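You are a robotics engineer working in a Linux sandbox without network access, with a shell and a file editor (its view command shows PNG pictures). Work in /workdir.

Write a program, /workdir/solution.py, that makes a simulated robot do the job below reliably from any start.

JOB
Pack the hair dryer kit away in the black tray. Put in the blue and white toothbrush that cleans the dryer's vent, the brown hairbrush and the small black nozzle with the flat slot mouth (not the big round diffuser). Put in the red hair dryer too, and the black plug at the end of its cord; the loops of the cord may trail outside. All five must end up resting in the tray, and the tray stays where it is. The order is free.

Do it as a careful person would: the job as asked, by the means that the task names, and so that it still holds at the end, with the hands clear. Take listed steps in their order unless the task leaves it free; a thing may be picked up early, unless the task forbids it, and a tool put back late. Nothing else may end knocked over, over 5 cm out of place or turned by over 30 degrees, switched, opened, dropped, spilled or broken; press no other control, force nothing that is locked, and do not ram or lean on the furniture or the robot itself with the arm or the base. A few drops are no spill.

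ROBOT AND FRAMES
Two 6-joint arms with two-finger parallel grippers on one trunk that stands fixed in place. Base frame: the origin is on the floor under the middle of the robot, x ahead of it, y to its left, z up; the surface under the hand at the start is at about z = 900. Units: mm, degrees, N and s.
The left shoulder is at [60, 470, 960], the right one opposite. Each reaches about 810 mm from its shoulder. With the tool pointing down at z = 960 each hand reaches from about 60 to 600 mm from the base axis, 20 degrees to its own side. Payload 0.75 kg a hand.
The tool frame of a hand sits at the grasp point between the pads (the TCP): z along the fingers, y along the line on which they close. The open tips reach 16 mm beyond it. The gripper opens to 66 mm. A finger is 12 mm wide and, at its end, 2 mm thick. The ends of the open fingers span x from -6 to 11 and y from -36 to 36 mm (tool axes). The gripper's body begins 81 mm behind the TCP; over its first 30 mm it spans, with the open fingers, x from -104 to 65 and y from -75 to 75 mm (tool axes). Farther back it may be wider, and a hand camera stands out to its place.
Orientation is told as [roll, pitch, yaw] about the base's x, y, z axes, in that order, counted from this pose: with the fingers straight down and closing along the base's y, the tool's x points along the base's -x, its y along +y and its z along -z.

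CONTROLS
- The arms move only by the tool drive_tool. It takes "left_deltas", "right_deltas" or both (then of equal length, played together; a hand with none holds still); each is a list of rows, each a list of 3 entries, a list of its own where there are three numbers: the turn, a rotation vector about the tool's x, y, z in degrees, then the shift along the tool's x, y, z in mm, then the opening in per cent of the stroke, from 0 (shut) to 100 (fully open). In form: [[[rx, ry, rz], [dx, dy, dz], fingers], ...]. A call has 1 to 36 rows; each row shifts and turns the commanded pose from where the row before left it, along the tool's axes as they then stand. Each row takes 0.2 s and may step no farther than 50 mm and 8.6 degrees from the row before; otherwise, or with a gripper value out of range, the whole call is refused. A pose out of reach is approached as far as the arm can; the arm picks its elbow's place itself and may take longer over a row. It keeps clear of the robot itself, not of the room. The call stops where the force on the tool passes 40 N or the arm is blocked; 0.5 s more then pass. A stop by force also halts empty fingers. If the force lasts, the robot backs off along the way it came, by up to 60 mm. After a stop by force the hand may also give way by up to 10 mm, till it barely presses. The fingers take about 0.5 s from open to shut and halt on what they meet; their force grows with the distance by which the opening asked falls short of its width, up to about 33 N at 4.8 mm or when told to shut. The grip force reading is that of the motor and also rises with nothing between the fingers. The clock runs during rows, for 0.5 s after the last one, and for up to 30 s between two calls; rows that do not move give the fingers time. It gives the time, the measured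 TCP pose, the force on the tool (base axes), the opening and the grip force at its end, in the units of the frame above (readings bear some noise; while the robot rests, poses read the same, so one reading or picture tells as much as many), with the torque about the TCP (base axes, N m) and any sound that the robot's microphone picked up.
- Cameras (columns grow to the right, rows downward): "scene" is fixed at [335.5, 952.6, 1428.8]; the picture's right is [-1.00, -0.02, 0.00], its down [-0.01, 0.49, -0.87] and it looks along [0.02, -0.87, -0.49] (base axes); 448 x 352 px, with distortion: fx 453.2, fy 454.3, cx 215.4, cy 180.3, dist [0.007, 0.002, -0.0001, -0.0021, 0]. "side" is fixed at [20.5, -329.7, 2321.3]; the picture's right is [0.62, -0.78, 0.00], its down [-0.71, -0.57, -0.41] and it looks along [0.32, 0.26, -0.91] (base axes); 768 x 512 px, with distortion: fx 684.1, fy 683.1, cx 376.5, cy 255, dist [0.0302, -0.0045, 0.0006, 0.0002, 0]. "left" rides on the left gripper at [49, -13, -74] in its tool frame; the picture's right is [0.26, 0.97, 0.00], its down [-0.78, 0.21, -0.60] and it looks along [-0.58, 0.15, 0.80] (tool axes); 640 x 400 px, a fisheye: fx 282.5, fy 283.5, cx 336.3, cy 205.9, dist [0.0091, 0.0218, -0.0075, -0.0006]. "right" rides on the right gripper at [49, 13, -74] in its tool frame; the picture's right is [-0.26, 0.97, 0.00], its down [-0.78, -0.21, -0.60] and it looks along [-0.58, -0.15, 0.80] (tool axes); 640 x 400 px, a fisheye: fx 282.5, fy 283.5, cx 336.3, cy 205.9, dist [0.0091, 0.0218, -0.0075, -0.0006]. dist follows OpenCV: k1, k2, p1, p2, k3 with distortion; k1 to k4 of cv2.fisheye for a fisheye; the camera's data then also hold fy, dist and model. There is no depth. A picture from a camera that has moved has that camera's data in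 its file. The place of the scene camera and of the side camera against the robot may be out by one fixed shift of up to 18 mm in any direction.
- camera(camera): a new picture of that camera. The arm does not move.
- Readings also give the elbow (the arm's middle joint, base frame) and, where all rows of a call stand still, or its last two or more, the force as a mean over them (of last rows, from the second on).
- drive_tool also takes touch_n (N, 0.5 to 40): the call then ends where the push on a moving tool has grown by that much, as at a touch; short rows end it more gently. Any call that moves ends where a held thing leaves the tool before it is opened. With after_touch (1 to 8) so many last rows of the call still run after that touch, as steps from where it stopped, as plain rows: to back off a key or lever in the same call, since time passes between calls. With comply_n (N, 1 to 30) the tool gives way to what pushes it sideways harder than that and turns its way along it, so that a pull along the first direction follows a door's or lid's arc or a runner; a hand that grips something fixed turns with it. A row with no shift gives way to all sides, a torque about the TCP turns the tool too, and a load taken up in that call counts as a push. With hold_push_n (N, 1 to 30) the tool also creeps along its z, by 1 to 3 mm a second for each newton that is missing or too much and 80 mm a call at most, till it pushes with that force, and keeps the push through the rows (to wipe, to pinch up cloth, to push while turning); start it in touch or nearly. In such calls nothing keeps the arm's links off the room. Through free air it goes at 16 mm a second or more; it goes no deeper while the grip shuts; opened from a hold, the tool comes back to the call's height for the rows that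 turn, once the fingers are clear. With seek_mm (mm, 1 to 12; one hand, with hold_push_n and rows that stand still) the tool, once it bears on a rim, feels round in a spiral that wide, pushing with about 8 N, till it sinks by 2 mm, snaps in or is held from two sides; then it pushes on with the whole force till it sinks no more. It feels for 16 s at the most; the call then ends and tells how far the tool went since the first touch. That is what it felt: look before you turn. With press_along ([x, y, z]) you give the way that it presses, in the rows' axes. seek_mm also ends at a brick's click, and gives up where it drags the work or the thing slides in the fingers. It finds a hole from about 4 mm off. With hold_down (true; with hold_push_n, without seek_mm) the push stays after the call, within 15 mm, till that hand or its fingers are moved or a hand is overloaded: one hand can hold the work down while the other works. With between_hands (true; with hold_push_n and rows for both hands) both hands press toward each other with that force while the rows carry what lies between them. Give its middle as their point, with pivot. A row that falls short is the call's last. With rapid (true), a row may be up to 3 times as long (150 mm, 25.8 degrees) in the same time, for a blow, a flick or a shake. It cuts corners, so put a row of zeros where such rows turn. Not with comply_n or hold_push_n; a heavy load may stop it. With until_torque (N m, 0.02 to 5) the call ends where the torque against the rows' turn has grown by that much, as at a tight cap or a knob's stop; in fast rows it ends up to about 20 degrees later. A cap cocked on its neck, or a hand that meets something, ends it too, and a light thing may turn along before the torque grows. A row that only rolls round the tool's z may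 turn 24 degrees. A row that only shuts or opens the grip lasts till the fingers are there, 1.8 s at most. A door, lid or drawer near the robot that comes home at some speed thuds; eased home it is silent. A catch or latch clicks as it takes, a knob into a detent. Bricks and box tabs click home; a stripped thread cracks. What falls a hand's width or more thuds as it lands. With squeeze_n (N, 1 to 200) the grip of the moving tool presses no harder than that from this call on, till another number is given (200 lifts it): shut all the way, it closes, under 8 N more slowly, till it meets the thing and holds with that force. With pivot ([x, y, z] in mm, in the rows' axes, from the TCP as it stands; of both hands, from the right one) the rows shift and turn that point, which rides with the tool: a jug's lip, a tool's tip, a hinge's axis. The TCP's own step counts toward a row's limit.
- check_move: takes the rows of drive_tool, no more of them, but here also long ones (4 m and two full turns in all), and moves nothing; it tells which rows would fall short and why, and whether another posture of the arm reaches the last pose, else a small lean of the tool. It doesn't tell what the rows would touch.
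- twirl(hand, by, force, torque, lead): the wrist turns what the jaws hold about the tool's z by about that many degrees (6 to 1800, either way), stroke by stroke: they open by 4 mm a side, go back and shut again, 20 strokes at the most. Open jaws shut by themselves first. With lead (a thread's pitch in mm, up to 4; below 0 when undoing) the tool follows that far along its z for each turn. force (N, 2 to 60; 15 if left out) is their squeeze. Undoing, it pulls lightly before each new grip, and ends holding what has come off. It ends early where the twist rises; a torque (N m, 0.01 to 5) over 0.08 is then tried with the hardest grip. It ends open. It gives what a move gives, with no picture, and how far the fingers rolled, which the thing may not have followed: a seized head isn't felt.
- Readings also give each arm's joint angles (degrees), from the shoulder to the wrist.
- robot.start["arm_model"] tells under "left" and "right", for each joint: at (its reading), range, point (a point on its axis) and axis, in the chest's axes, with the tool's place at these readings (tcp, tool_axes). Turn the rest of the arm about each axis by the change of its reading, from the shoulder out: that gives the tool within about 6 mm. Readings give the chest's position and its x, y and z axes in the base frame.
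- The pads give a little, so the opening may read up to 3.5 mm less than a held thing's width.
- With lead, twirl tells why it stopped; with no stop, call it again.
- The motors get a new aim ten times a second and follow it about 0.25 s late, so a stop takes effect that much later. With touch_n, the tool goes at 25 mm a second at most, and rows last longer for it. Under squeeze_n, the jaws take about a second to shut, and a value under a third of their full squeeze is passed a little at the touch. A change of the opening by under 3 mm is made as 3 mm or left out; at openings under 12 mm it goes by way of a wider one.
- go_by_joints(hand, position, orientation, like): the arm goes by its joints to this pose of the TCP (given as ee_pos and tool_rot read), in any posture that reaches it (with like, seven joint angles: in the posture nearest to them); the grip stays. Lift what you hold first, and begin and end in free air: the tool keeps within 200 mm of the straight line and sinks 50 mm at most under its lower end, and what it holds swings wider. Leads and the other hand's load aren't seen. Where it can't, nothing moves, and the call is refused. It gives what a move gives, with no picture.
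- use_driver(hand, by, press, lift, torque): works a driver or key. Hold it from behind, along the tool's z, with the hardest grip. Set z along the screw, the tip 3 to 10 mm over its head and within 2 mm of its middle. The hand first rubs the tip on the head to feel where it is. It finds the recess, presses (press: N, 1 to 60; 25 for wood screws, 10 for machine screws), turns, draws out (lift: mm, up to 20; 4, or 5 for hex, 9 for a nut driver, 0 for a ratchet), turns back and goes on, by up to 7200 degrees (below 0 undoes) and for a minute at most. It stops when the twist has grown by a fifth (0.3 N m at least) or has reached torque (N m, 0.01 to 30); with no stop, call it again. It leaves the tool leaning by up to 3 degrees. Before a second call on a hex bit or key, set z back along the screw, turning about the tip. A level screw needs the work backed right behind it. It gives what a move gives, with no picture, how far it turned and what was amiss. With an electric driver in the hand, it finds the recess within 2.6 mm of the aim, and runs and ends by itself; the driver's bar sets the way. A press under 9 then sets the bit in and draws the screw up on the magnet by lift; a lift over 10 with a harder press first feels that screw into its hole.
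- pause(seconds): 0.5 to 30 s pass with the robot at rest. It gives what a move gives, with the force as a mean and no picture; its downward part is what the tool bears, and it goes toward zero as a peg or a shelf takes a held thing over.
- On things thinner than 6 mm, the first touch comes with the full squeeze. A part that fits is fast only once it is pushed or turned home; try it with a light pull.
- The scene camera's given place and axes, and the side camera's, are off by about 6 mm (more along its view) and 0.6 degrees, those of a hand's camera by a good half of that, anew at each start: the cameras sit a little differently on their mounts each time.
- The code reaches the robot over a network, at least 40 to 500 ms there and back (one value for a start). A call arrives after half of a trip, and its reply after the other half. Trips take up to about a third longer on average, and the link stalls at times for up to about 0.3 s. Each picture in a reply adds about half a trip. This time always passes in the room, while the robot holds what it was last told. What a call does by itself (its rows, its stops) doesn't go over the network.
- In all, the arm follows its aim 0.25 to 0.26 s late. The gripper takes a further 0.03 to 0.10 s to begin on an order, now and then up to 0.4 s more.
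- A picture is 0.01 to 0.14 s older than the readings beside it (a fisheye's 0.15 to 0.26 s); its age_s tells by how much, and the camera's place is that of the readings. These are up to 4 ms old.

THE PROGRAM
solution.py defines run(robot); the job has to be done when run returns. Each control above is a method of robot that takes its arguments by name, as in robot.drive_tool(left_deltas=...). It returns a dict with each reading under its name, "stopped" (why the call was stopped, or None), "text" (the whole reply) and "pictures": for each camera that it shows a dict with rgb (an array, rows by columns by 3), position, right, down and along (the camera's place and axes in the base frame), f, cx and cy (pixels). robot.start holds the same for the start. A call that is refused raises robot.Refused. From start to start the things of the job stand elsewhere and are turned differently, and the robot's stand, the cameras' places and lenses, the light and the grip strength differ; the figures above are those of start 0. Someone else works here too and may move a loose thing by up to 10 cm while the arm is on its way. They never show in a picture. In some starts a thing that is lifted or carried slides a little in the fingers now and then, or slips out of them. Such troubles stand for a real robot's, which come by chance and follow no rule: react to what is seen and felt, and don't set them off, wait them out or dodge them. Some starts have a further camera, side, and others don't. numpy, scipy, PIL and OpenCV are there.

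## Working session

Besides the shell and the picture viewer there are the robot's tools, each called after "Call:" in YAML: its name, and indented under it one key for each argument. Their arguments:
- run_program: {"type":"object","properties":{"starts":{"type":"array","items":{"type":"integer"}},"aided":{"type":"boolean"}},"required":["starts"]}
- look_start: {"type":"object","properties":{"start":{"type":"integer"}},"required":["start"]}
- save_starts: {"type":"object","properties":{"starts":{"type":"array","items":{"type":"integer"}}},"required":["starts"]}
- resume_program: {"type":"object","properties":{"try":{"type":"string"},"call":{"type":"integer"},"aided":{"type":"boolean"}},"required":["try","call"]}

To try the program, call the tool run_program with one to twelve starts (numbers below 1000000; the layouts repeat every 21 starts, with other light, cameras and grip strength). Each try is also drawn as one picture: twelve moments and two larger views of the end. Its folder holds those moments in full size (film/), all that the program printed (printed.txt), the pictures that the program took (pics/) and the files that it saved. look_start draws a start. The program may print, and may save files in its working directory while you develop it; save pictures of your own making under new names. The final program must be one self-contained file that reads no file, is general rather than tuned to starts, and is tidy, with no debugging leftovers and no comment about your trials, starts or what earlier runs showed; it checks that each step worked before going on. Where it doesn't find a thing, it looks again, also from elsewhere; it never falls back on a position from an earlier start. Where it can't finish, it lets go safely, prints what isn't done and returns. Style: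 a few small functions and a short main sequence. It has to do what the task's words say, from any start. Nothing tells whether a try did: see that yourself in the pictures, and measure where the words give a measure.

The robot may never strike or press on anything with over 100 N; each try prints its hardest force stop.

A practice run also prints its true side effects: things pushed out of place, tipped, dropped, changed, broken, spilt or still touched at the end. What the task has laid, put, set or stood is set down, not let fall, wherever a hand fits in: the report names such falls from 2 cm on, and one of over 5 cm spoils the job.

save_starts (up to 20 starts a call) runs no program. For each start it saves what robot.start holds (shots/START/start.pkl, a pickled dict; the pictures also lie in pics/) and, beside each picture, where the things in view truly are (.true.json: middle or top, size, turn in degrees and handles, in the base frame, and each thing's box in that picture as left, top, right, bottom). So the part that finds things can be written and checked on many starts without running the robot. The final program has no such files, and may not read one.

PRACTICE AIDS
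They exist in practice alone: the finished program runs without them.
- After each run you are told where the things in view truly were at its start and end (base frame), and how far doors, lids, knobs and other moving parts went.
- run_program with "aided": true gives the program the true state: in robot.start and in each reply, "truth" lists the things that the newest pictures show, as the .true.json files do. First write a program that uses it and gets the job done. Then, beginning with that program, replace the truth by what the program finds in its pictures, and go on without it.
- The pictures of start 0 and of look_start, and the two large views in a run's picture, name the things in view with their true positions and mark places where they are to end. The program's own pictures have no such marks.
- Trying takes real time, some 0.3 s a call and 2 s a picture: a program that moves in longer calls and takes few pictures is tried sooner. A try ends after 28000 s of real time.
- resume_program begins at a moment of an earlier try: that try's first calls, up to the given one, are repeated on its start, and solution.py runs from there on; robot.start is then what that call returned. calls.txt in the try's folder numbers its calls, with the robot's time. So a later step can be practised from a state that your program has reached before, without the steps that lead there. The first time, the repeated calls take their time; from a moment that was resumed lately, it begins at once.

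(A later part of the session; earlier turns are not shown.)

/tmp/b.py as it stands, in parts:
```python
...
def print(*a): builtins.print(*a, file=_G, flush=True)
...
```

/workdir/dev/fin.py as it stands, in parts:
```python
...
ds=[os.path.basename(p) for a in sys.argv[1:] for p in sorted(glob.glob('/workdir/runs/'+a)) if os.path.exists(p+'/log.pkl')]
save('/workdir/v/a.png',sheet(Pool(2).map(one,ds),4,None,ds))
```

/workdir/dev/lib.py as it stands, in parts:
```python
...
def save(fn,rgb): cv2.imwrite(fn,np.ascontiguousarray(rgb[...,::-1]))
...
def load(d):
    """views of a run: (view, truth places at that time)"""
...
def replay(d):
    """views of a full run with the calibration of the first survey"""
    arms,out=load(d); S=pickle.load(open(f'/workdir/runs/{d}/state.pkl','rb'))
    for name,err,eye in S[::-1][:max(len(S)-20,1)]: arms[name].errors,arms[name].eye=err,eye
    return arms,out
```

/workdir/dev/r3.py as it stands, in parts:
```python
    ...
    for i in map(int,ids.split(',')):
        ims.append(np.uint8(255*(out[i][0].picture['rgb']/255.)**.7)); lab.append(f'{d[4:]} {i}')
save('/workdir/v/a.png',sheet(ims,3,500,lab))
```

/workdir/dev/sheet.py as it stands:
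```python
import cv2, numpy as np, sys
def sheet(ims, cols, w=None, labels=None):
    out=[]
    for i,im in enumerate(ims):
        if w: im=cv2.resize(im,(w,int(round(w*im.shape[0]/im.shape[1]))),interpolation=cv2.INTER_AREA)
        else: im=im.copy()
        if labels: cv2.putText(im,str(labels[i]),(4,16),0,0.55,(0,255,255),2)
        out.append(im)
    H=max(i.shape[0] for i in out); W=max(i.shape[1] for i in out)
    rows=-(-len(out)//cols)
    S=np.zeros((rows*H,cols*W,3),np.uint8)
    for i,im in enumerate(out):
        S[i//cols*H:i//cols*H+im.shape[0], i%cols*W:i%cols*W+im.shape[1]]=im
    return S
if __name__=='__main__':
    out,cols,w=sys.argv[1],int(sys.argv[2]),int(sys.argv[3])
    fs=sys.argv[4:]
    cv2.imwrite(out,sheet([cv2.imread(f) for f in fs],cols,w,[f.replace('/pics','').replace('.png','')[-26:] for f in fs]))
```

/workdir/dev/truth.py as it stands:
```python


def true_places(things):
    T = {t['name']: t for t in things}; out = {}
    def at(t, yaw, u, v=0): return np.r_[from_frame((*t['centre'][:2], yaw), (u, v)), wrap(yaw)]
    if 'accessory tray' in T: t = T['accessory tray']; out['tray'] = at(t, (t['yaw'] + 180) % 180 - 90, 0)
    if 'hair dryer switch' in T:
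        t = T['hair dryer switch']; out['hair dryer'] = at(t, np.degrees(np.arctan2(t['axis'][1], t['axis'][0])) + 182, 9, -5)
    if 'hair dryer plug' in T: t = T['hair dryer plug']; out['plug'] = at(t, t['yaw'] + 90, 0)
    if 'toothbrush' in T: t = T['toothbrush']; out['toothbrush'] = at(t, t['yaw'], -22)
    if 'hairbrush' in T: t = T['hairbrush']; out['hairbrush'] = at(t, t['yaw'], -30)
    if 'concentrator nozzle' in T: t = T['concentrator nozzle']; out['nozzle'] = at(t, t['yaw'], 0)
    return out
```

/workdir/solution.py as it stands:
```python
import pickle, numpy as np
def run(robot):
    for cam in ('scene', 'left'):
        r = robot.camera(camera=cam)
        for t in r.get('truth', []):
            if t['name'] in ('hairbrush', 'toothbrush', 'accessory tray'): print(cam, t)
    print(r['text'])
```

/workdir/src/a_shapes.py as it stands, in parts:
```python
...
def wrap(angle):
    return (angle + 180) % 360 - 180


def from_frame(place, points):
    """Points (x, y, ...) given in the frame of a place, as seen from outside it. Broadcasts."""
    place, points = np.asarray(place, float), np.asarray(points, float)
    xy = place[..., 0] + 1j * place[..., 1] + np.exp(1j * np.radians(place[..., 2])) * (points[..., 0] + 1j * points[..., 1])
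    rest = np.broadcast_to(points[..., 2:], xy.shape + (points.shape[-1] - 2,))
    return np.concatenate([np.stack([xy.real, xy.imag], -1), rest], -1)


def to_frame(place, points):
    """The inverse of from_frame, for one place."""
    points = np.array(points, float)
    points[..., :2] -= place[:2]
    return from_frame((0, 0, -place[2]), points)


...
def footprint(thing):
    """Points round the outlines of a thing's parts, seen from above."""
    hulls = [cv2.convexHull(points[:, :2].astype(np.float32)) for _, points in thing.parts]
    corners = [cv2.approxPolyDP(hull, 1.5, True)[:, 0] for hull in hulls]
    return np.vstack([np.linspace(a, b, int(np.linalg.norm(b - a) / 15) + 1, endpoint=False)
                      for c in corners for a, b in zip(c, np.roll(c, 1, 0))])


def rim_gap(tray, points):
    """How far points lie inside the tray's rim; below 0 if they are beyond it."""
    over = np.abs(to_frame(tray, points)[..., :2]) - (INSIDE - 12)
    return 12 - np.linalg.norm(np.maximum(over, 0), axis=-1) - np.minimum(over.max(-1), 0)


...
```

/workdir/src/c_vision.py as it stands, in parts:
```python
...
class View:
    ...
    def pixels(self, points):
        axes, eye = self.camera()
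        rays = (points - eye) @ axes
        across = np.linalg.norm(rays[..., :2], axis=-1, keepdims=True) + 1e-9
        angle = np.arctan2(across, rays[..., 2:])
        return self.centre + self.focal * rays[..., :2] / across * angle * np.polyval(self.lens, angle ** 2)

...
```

```bash
cd /workdir/runs; for d in 01[2-6]_*; do awk -v d=$d '/^PLAN/{p=$2" "$3} /TROUBLE/{print d, p, substr($0,9,70)}' $d/trace.txt; done | grep -v "not where it was"; cp /workdir/dev/solution_016.py /workdir/solution.py
```

```text
012_start50  no way to bring the hair dryer into the tray
012_start50  no way to bring the hair dryer into the tray
012_start50  no way to bring the hair dryer into the tray
012_start50  no way to bring the hair dryer into the tray
012_start50  no way to bring the hair dryer into the tray
012_start50  no way to bring the hair dryer into the tray
012_start50  no way to bring the hair dryer into the tray
012_start50  no way to bring the hair dryer into the tray
012_start50  no way to bring the hair dryer into the tray
012_start50  no way to bring the hair dryer into the tray
012_start50  no way to bring the hair dryer into the tray
012_start50  no way to bring the hair dryer into the tray
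012_start50  no way to bring the hair dryer into the tray
012_start50  no way to bring the hair dryer into the tray
012_start50  no way to bring the hair dryer into the tray
012_start50  no way to bring the hair dryer into the tray
012_start50  no way to bring the hair dryer into the tray
012_start50  no way to bring the hair dryer into the tray
012_start50  no way to bring the hair dryer into the tray
012_start50  no way to bring the hair dryer into the tray
012_start50  no way to bring the hair dryer into the tray
012_start50  no way to bring the hair dryer into the tray
012_start50  no way to bring the hair dryer into the tray
012_start50  no way to bring the hair dryer into the tray
012_start51 hairbrush left the left arm stopped: stopped in row 7 (left hand): the held thing lef
012_start53 plug left the fingers met something over the plug
013_start63 plug left the plug is not in the fingers
013_start63 plug left the plug is not in the fingers
013_start63 plug left the plug is not in the fingers
013_start66 plug right the plug is not in the fingers
013_start67 plug right the plug is not in the fingers
013_start67 plug right the plug is not in the fingers
013_start67 plug right the plug is not in the fingers
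013_start67 plug right the plug is not in the fingers
013_start71 plug left the plug is not in the fingers
013_start72 plug left the plug is not in the fingers
014_start86 hair dryer the right arm stopped: stopped in row 5 (right hand): the force on the
014_start88 hair dryer the left arm stopped: stopped in row 3 (left hand): the force on the t
015_start133 toothbrush left the left arm stopped: stopped in row 1 (left hand): the held thing lef
015_start142 hairbrush left the left arm stopped: stopped in row 3 (left hand): the held thing lef
015_start143 toothbrush left the toothbrush is not in the fingers
015_start143 toothbrush left the toothbrush is not in the fingers
015_start143 toothbrush left the toothbrush is not in the fingers
015_start143 toothbrush left the toothbrush is not in the fingers
016_start149 hairbrush left the left arm stopped: stopped in row 3 (left hand): the held thing lef
016_start150 hairbrush left the left arm stopped: stopped in row 7 (left hand): the held thing lef
016_start153 toothbrush left the toothbrush is not in the fingers
016_start157 toothbrush left the toothbrush is not in the fingers
016_start159 hairbrush left the fingers met something over the hairbrush
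016_start167 plug left the fingers met something over the plug
016_start167 toothbrush left the left arm stopped: stopped in row 1 (left hand): the held thing lef
016_start167 toothbrush left the left arm stopped: stopped in row 7 (left hand): the held thing lef
```

```bash
cd /workdir/dev; cat > e6.py <<'EOF'
"""final true places in the tray's frame"""
from lib import *
for d in sorted(glob.glob('/workdir/runs/'+sys.argv[1])):
    try: L=pickle.load(open(d+'/log.pkl','rb'))
    except Exception: continue
    T={}
    for e in L:
        r=e[-1]
        if 'truth' in r and r.get('pictures'):
            for t in r['truth']: T[t['name']]=t
    P=true_places(T.values()); tr=P['tray']; p=P['plug']; t=T['hair dryer plug']
    print(d[-12:], 'plug', to_frame(tr,p[:2]), round(wrap(p[2]-tr[2]-180)), 'z',t['centre'][2],'tilt',t['tilt'],'gap',rim_gap(tr,from_frame(p,footprint(PLUG))).min().round(), '| dryer tilt',T['hair dryer']['tilt'], T['hair dryer']['centre'][2], 'gaps',[int(rim_gap(tr,from_frame(P[k.name],footprint(k))).min()) for k in KIT[1:] if k.name in P], 'tilts',[T[n]['tilt'] for n in ('hairbrush','toothbrush','concentrator nozzle')])
EOF
python e6.py '01[3-6]_*'
```

```text
/013_start63 plug [-146.9 -106.6] 8 z 913.0 tilt 93 gap -8.0 | dryer tilt 98 930.0 gaps [13, 4, 26, 20] tilts [3, 0, 0]
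/013_start66 plug [-139.5 -114.8] -3 z 914.0 tilt 85 gap -6.0 | dryer tilt 98 930.0 gaps [13, 13, 17, 18] tilts [3, 0, 0]
/013_start67 plug [-146.6 -157. ] 12 z 908.0 tilt 93 gap -52.0 | dryer tilt 98 930.0 gaps [10, 18, 14, 67] tilts [3, 0, 0]
/013_start71 plug [-143.  -114.5] -3 z 914.0 tilt 86 gap -6.0 | dryer tilt 98 930.0 gaps [18, 21, 16, 29] tilts [3, 11, 0]
/013_start72 plug [-142.8 -101.5] 10 z 913.0 tilt 92 gap -4.0 | dryer tilt 98 930.0 gaps [24, 14, 3, 63] tilts [3, 0, 0]
/013_start74 plug [-114. -112.] 13 z 913.0 tilt 90 gap -7.0 | dryer tilt 98 930.0 gaps [20, 19, 18, 29] tilts [5, 0, 0]
014_start104 plug [-144.3  -98.5] 9 z 912.0 tilt 93 gap -6.0 | dryer tilt 98 930.0 gaps [15, 24, 18, 32] tilts [3, 0, 0]
/014_start86 plug [-129. -114.] -2 z 915.0 tilt 83 gap -5.0 | dryer tilt 98 931.0 gaps [14, 19, 27, 17] tilts [3, 0, 0]
/014_start88 plug [-141.4  -81.5] -2 z 913.0 tilt 93 gap -3.0 | dryer tilt 98 930.0 gaps [10, -3, 8, -140] tilts [3, 0, 0]
/014_start92 plug [-135.  -76.] 2 z 913.0 tilt 92 gap 4.0 | dryer tilt 98 930.0 gaps [5, 25, 18, 32] tilts [3, 0, 0]
/014_start94 plug [-111.  -83.] 9 z 912.0 tilt 93 gap 23.0 | dryer tilt 98 930.0 gaps [14, -318, 26, 33] tilts [3, 11, 0]
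/014_start96 plug [-138.  -99.] 24 z 912.0 tilt 96 gap 2.0 | dryer tilt 98 930.0 gaps [21, 2, 20, 23] tilts [3, 3, 0]
015_start126 plug [-129.  -97.] 3 z 913.0 tilt 90 gap 10.0 | dryer tilt 98 930.0 gaps [21, 4, 13, 61] tilts [3, 11, 0]
015_start127 plug [-127.  -85.] 4 z 912.0 tilt 94 gap 12.0 | dryer tilt 98 930.0 gaps [12, 12, 11, 18] tilts [3, 0, 0]
015_start131 plug [-126. -100.] 10 z 913.0 tilt 93 gap 5.0 | dryer tilt 98 930.0 gaps [14, 22, 6, 50] tilts [3, 0, 0]
015_start133 plug [-128. -113.] 5 z 912.0 tilt 93 gap -6.0 | dryer tilt 98 930.0 gaps [9, 7, 26, 20] tilts [3, 11, 0]
015_start139 plug [-120. -106.] 14 z 912.0 tilt 94 gap -2.0 | dryer tilt 98 930.0 gaps [12, 9, 33, 16] tilts [3, 0, 0]
015_start140 plug [-129. -114.] 2 z 915.0 tilt 83 gap -7.0 | dryer tilt 98 932.0 gaps [15, 11, 26, 23] tilts [3, 11, 0]
015_start141 plug [-145. -100.] 12 z 912.0 tilt 94 gap -7.0 | dryer tilt 98 930.0 gaps [16, 16, 11, 56] tilts [3, 11, 0]
015_start142 plug [-131. -115.] -4 z 915.0 tilt 82 gap -6.0 | dryer tilt 98 930.0 gaps [24, 13, 27, 23] tilts [3, 0, 0]
015_start143 plug [-108.  -97.] -4 z 913.0 tilt 89 gap 12.0 | dryer tilt 98 931.0 gaps [14, 1, 17, 25] tilts [3, 11, 0]
015_start144 plug [-127.  -79.] 3 z 913.0 tilt 92 gap 12.0 | dryer tilt 98 930.0 gaps [2, 19, 20, 38] tilts [3, 11, 0]
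016_start149 plug [-127. -114.] -1 z 914.0 tilt 85 gap -6.0 | dryer tilt 98 932.0 gaps [13, 18, 26, 33] tilts [3, 0, 0]
016_start150 plug [-133. -106.] 13 z 912.0 tilt 94 gap -1.0 | dryer tilt 98 930.0 gaps [6, 18, 23, 30] tilts [3, 0, 0]
016_start151 plug [-107.3  -74.1] -12 z 913.0 tilt 92 gap 31.0 | dryer tilt 98 930.0 gaps [5, 10, 11, 60] tilts [3, 0, 0]
016_start153 plug [-140.  -78.] 13 z 913.0 tilt 93 gap -2.0 | dryer tilt 98 930.0 gaps [20, 2, 4, 33] tilts [3, 11, 0]
016_start155 plug [-136.  -65.] 1 z 913.0 tilt 91 gap 3.0 | dryer tilt 98 930.0 gaps [10, 5, 16, 33] tilts [3, 0, 0]
016_start156 plug [-125.  -82.] 13 z 913.0 tilt 92 gap 13.0 | dryer tilt 98 930.0 gaps [20, 2, 10, 60] tilts [3, 0, 0]
016_start157 plug [-123.  -88.] -2 z 913.0 tilt 93 gap 16.0 | dryer tilt 98 931.0 gaps [7, 19, 23, 37] tilts [3, 0, 0]
016_start158 plug [-143.6  -89.5] 13 z 913.0 tilt 93 gap -5.0 | dryer tilt 98 930.0 gaps [14, 8, 18, 30] tilts [3, 0, 0]
016_start159 plug [-139.2  -29.2] 5 z 912.0 tilt 95 gap -1.0 | dryer tilt 98 930.0 gaps [45, 6, 18, 21] tilts [3, 0, 0]
016_start164 plug [-128.5  -86.8] 7 z 912.0 tilt 94 gap 10.0 | dryer tilt 98 930.0 gaps [7, 8, 14, 9] tilts [3, 11, 0]
016_start166 plug [-127. -114.] 2 z 914.0 tilt 86 gap -7.0 | dryer tilt 98 930.0 gaps [13, 9, 27, 27] tilts [3, 0, 0]
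016_start167 plug [113.    7.6] 98 z 914.0 tilt 87 gap 43.0 | dryer tilt 98 930.0 gaps [-4, 20, -25, -78] tilts [3, 0, 0]
```

```bash
cd /workdir/dev; grep -B1 "note plug" ../runs/016_start153/trace.txt | cut -c1-150 | head -24;  grep -B1 "note plug 0" ../runs/016_start167/trace.txt | cut -c1-150 | head -6; grep -c "note plug 0" ../runs/01[456]*/trace.txt | grep -v ":0"
```

```text
   note nozzle [370. 344.   4.] TRUE [372. 344.   4.] | 0.86 [370. 344.   4.] 0.86 [370. 344.   4.] 0.36 [375. 343.  40.]
   note plug [ 426.  -40. -178.] TRUE [ 426.  -40. -178.] | 0.91 [ 426.  -40. -178.] 0.91 [ 426.  -40. -180.] 0.91 [ 426.  -40. -180.]
--
   look 20 call 67 right [ 339.   -60.  1016.5    1.9   39.6    6.9]
   note plug [ 423.  -40. -178.] TRUE [ 426.  -40. -178.] | 0.84 [ 423.  -40. -178.] 0.84 [ 423.  -41. -178.] 0.30 [476. -28. -14.]
   look 21 call 70 right [380.3 -49.2 969.9   2.   40.1   7.9]
   note plug [ 423.  -42. -178.] TRUE [ 426.  -40. -178.] | 0.82 [ 423.  -42. -178.] 0.82 [ 423.  -42. -178.] 0.19 [407. -48.   4.]
--
   look 27 call 105 left [ 387.7   87.  1020.9  -49.7    9.3    1.2]
   note plug [394.  64. 176.] TRUE [ 394.   64. -180.] | 0.52 [394.  64. 176.] 0.51 [394.  66. 180.] 0.20 [469.  -2.   6.]
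--
   look 35 call 155 left [ 382.    79.8 1020.8  -50.5    9.2    0.9]
   note plug 0 TRUE [392.  46. 178.] | 0.27 [482.  48.  62.] 0.20 [ 392.   60. -180.] 0.16 [ 488.   16. -120.]
--
survey [518.6 130.   -0.2] 2335 TRUE [520. 130.   0.] [ 1.   0.1  0.3 -2.9  0.2  3.7 -0.1 -0.2  0.1] [ 51.2 -11.7 -79.1] [-0.8 -0.3  0.   1.6  1.9 -1.
   note plug 0 TRUE [392.  46. 178.] | 0.29 [387.  34. 150.] 0.27 [349.  73. -56.] 0.26 [ 410. -138. -124.]
--
survey [518.8 129.7  -0.3] 2379 TRUE [520. 130.   0.] [ 1.1  0.1  0.3 -3.   0.2  3.6 -0.1 -0.2  0.1] [ 51.1 -11.6 -79. ] [-0.7 -0.3  0.   1.6  1.9 -1.
   note plug 0 TRUE [392.  46. 178.] | 0.41 [392.  44. 176.] 0.30 [ 392.   36. -180.] 0.27 [ 410. -140. -130.]
--
survey [518.3 129.4  -0.3] 2340 TRUE [520. 130.   0.] [ 1.1  0.1  0.3 -3.   0.2  3.6 -0.1 -0.1  0.1] [ 51.1 -11.7 -79.2] [-0.8 -0.3  0.   1.6  2.  -1.
   note plug 0 TRUE [392.  46. 178.] | 0.41 [391.  44. 176.] 0.28 [ 391.   35. -180.] 0.26 [ 414. -131. -140.]
--
survey [518.5 128.8  -0.3] 2373 TRUE [520. 130.   0.] [ 1.2  0.1  0.3 -3.   0.1  3.7 -0.1 -0.2  0.1] [ 51.1 -11.7 -79. ] [-0.8 -0.3  0.1  1.7  2.  -1.
   look 35 call 156 left [ 319.5   71.5 1017.6  -57.1    9.     0.8]
   note plug 0 TRUE [ 321.   19. -170.] | 0.26 [416. 110. -60.] 0.19 [385. -24.  82.] 0.18 [372. -42. -98.]
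--
   look 97 call 432 left [ 320.2   36.9 1024.9  -59.1    9.9    0.7]
   note plug 0 TRUE [ 425.  -78. -148.] | 0.27 [383.  76.  60.] 0.24 [295.  -6. -84.] 0.23 [293.  -7.  80.]
--
../runs/015_start131/trace.txt:1
../runs/015_start139/trace.txt:1
../runs/015_start141/trace.txt:1
../runs/016_start153/trace.txt:5
../runs/016_start159/trace.txt:5
../runs/016_start167/trace.txt:6
```

```bash
cd /workdir/dev; grep -B1 "note plug 0" ../runs/015_start{131,139,141}/trace.txt | cut -c1-170; cat > r8.py <<'EOF'
"""zoomed raw views round the true plug"""
from lib import *
ims=[];lab=[]
for spec in sys.argv[1:]:
    d,ids=spec.split(':'); arms,out=replay(d)
    for i in map(int,ids.split(',')):
        v,P=out[i]; im=np.uint8(255*(v.picture['rgb']/255.)**.6)
        u=v.pixels(np.r_[P['plug'][:2],912]).astype(int); im=cv2.copyMakeBorder(im,200,200,200,200,0)[u[1]+100:u[1]+300,u[0]+50:u[0]+350]
        ims.append(cv2.resize(im,None,fx=2,fy=2)); lab.append(f'{d[4:]} {i}')
save('/workdir/v/a.png',sheet(ims,3,600,lab))
EOF
python r8.py 016_start153:27,35 016_start167:27,35,97 015_start131:35 015_start139:35 015_start141:35
```

```text
../runs/015_start131/trace.txt-   look 27 call 105 left [ 395.8   21.5 1018.9  -53.4    8.9    0.9]
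../runs/015_start131/trace.txt:   note plug 0 TRUE [399. -30. 179.] | 0.39 [408. -32. 172.] 0.21 [522. -51.   6.] 0.18 [466. -41. -12.]
--
../runs/015_start139/trace.txt-   look 27 call 105 left [ 399.7   26.5 1017.7  -52.6    8.8    0.8]
../runs/015_start139/trace.txt:   note plug 0 TRUE [402. -27. 179.] | 0.35 [407. -30. 170.] 0.21 [523. -51.   8.] 0.18 [501. -51. 172.]
--
../runs/015_start141/trace.txt-   look 35 call 155 left [ 387.4   81.  1019.   -49.9    9.1    0.4]
../runs/015_start141/trace.txt:   note plug 0 TRUE [ 379.   20. -174.] | 0.40 [ 390.   23. -172.] 0.20 [464. -19.  46.] 0.18 [ 523.  -82. -130.]
```

View /workdir/v/a.png

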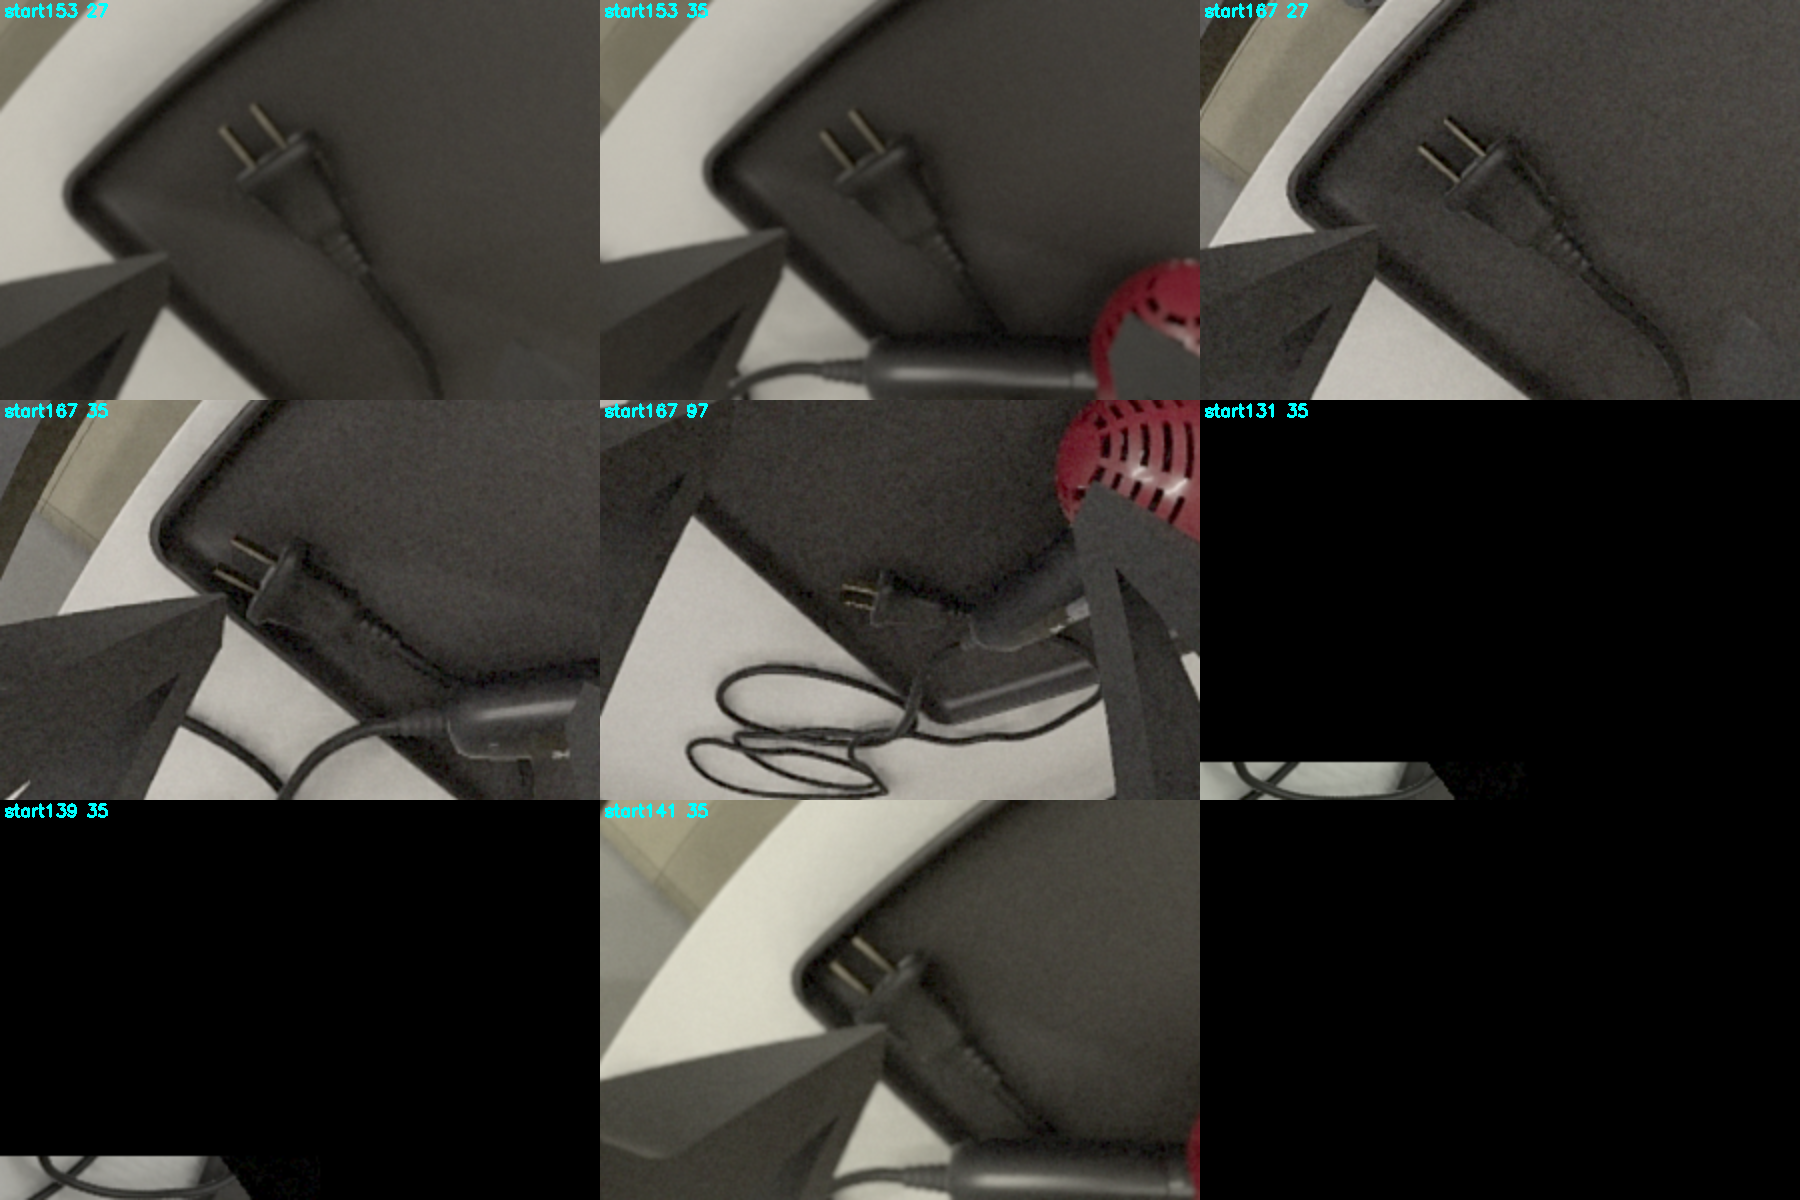

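```bash
cd /workdir/runs; for n in plug hair\ dryer hairbrush toothbrush nozzle; do echo "$n:"; cat 01[456]_*/trace.txt | awk -v n="$n" '/^PLAN/{on=index($0,"PLAN " n)==1; s=$0; sub(/.*grasp \[ */,"",s); split(s,a," "); slide=a[1]} /width/{if(on) printf "%s%s ", $2, (slide!="0."?"(" slide ")":"")}' | tr ' ' '\n' | sort -n | tr '\n' ' '; echo; done; cat ../dev/k6.py; cat ../dev/p1.py
```

```text
plug:
21.8 22.0 22.3 22.4 22.4 22.6 22.6 22.7 22.7 22.8 22.9 22.9 23.0 23.0 23.0 23.1 23.2 23.3 23.5 23.5 23.7 23.7 23.8 23.8 23.8 24.0 24.0 24.1 24.1 
hair dryer:
31.5 31.7 31.9 32.0 32.0 32.2 32.2 32.3 32.7 32.7 32.8 32.8 32.9 33.1 33.3 33.4 33.5 33.8 33.8 33.8 33.8 34.0 34.4 34.6 35.2 35.2 35.3 35.5 35.5 35.6 35.6 35.7 35.7 35.8 35.8 35.8 35.9 36.0 36.0 36.0 36.1 36.1 36.2 36.3 36.3 36.6 37.1 
hairbrush:
23.0 23.2 23.2 23.6 23.7 23.7 23.7 23.8 23.8 23.8 23.8 23.8 24.2 24.3 24.4 24.4 24.5 24.5 24.6 24.6 24.7 24.7 24.9 27.0(-20.) 27.5(-40.) 27.5(-40.) 27.7(-40.) 27.8(-40.) 28.2(-40.) 28.3(-40.) 28.3(-40.) 
toothbrush:
0.0 0.0 0.0 0.0 0.0(-25.) 0.0(-25.) 10.1(20.) 11.6(20.) 12.5(-25.) 12.9(-50.) 13.0 13.0(-50.) 13.1 13.2 13.2 13.3 13.3 13.3 13.3 13.3 13.4 13.4 13.5(-25.) 13.6 13.6 13.6(-25.) 13.6(-25.) 13.7 13.7 13.7(-25.) 13.8(-25.) 13.9 13.9 13.9(-25.) 14.0 14.0 14.1 17.6 18.0 
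nozzle:
44.9 45.8 45.8 45.9 46.0 46.1 46.3 46.3 46.6 46.6 46.7 46.7 46.8 46.8 46.8 46.8 46.8 46.9 46.9 46.9 47.0 47.0 47.0 47.0 47.4 47.6 47.7 
"""replay of the follow calls of logged runs: true and false scores"""
from lib import *
from multiprocessing import Pool
import os,re
names=sys.argv[1].split(','); TH={t.name.split()[-1]:t for t in KIT}
exec(os.environ.get('X',''))
def calls(d):
    run=[]; group=single=None; insurvey=True; out=[]; kind=None
    for l in open(f'/workdir/runs/{d}/trace.txt'):
        w=l.split()
        if w[0]=='look': run.append(int(w[1])); insurvey=False; continue
        if w[0]=='survey': insurvey=True; run=[]
        if w[0]=='PLAN': kind='aim'
        if w[0]=='tray' and run: group=run[-5:]; run=[]; kind='insp'
        if w[0]=='note' and not insurvey:
            n=w[2] if w[1]=='hair' else w[1]
            if run: out.append((n,'aim' if kind=='aim' else 'peek',run[-2:] if kind!='aim' else run[-1:]))
            elif group: out.append((n,'insp',group))
        run=[]
    return out
def one(d):
    arms,out=replay(d); rng=np.random.default_rng(0); rows=[]
    tray0=fit_tray([v for v,P in out[:20]],out[0][1]['tray'],ERR/1e3)[0]; off=tray0-out[0][1]['tray']; c0=out[0][1]['tray']
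    def conv(p): return np.r_[from_frame(tray0,to_frame(c0,p[:2])),p[2]+off[2]]
    for n,kind,ids in calls(d):
        if n not in names or kind not in os.environ.get('K','aim insp peek'): continue
        th=TH[n]; P=out[ids[-1]][1]; tray=conv(P['tray']); t=conv(P[th.name]); views=[out[k][0] for k in ids]
        exp=t+rng.uniform(-1,1,3)*[6,6,6]
        S=[s for s in locate(th,views,tray,exp,100) if not mistaken(th,s.place,[(o,conv(P[o.name])) for o in KIT if o is not th and (th is PLUG or o is not PLUG)])]
        ok=lambda s: np.linalg.norm(dif(s.place,t,th)[:2])<(16 if th is DRYER else 12) and abs(dif(s.place,t,th)[2])<(25 if th is not NOZZLE else 91)
        T=max([s for s in S if ok(s)],default=None,key=first); F=max([s for s in S if not ok(s)],default=None,key=first)
        rows.append((n,kind+(' in' if rim_gap(tray,t[:2])>0 else ' out'),T.score if T else 0,F.score if F else 0,dif(T.place,t,th) if T else np.full(3,np.nan),
            f"{n} {kind} {d[9:]} {ids[0]:3d} T {T.score if T else 0:.2f} {dif(T.place,t,th).round() if T else ''} F {F.score if F else 0:.2f} {dif(F.place,t,th).round() if F else ''}".replace('. ',' ').replace('.]',']').replace('  ',' ')))
    return rows
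if __name__=='__main__':
    ds=[os.path.basename(p) for a in sys.argv[2:] for p in sorted(glob.glob('/workdir/runs/'+a))]
    R=[x for r in Pool(2).map(one,ds,1) for x in r]
    for key in sorted({r[:2] for r in R}):
        Q=[r for r in R if r[:2]==key]; T,F=np.array([r[2:4] for r in Q]).T; E=np.array([r[4] for r in Q])
        print(*key,len(Q),'bad',(T<=F).sum(),'T',np.percentile(T,[0,10,50]).round(2)*100,'F',np.percentile(F,[50,90,100]).round(2)*100,'margin',np.percentile(T-F,[0,10,50]).round(2)*100,'err',np.nanmean(E,0),np.nanstd(E,0))
        for r in sorted(Q,key=lambda r:r[2]-r[3])[:int(os.environ.get('W',0))]: print('    ',r[-1])
from lib import *
from multiprocessing import Pool
def one(s):
    d,P=shot(s); sc=Scene(Fake(d)); tray=sc.tray=P['tray']; txt=f'{s} tray {tray}\n'; hands=[]
    where=sc.where={t:P[t.name] for t in KIT}; todo=list(KIT)
    while todo:
        t0=time.time()
        p=next_move(sc,todo)
        if not p: txt+='NO WAY\n'; break
        t=p.thing; others=sc.others(t)
        rel=Relief(tray,others); room=rel.room(from_frame(p.goal,footprint(t))).min()
        pick,put=hand_at(where[t],p.grasp,rest_height(tray,where[t])),hand_at(p.goal,p.grasp,FLOOR)
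        cs=route(p.arm,t,p.grasp,pick,put,rel)[1]; h=cs[0][2]-pick[2]
        txt+=f'   {t.name[:6]:6s} {p.arm.name[0]} c{p.cost:4.0f} {to_frame(tray,p.goal).round(0)} room {room:.0f} g {p.grasp[[0,2,3,4]]} str {np.linalg.norm(p.arm.wrist(raised(pick,35))):.0f} {np.linalg.norm(p.arm.wrist(raised(put,35))):.0f} h{h:.0f}{'v'*(len(cs)-2)} t{time.time()-t0:.0f}\n'.replace('. ',' ').replace('.]',']')
        where[t]=p.goal if t is not PLUG else np.r_[from_frame(tray,(to_frame(tray,p.goal)[0]-10,-113)),178]; hands.append(put)
        if rim_gap(tray,from_frame(p.goal,footprint(t))).min()>-10: todo.remove(t)
        if len(hands)>8: break
    h=Relief(tray,where.items()).heights; c=((tray[:2]-Relief.CORNER)/2).astype(int)
    im=cv2.applyColorMap(np.uint8((h-895)*3),cv2.COLORMAP_TURBO)
    for q in hands:
        for u in (hand_points(q,30)[[0,1,16,17],:2]-Relief.CORNER)/2: cv2.circle(im,tuple(map(int,u)),1,(255,255,255),-1)
    return txt,im[c[1]-80:c[1]+80,c[0]-105:c[0]+105][::-1]
if __name__=='__main__':
    ss=list(map(int,sys.argv[1:])) or range(21)
    R=Pool(2).map(one,ss); print(''.join(r[0] for r in R)); cv2.imwrite('/workdir/v/a.png',sheet([r[1] for r in R],5,315,list(ss)))
```

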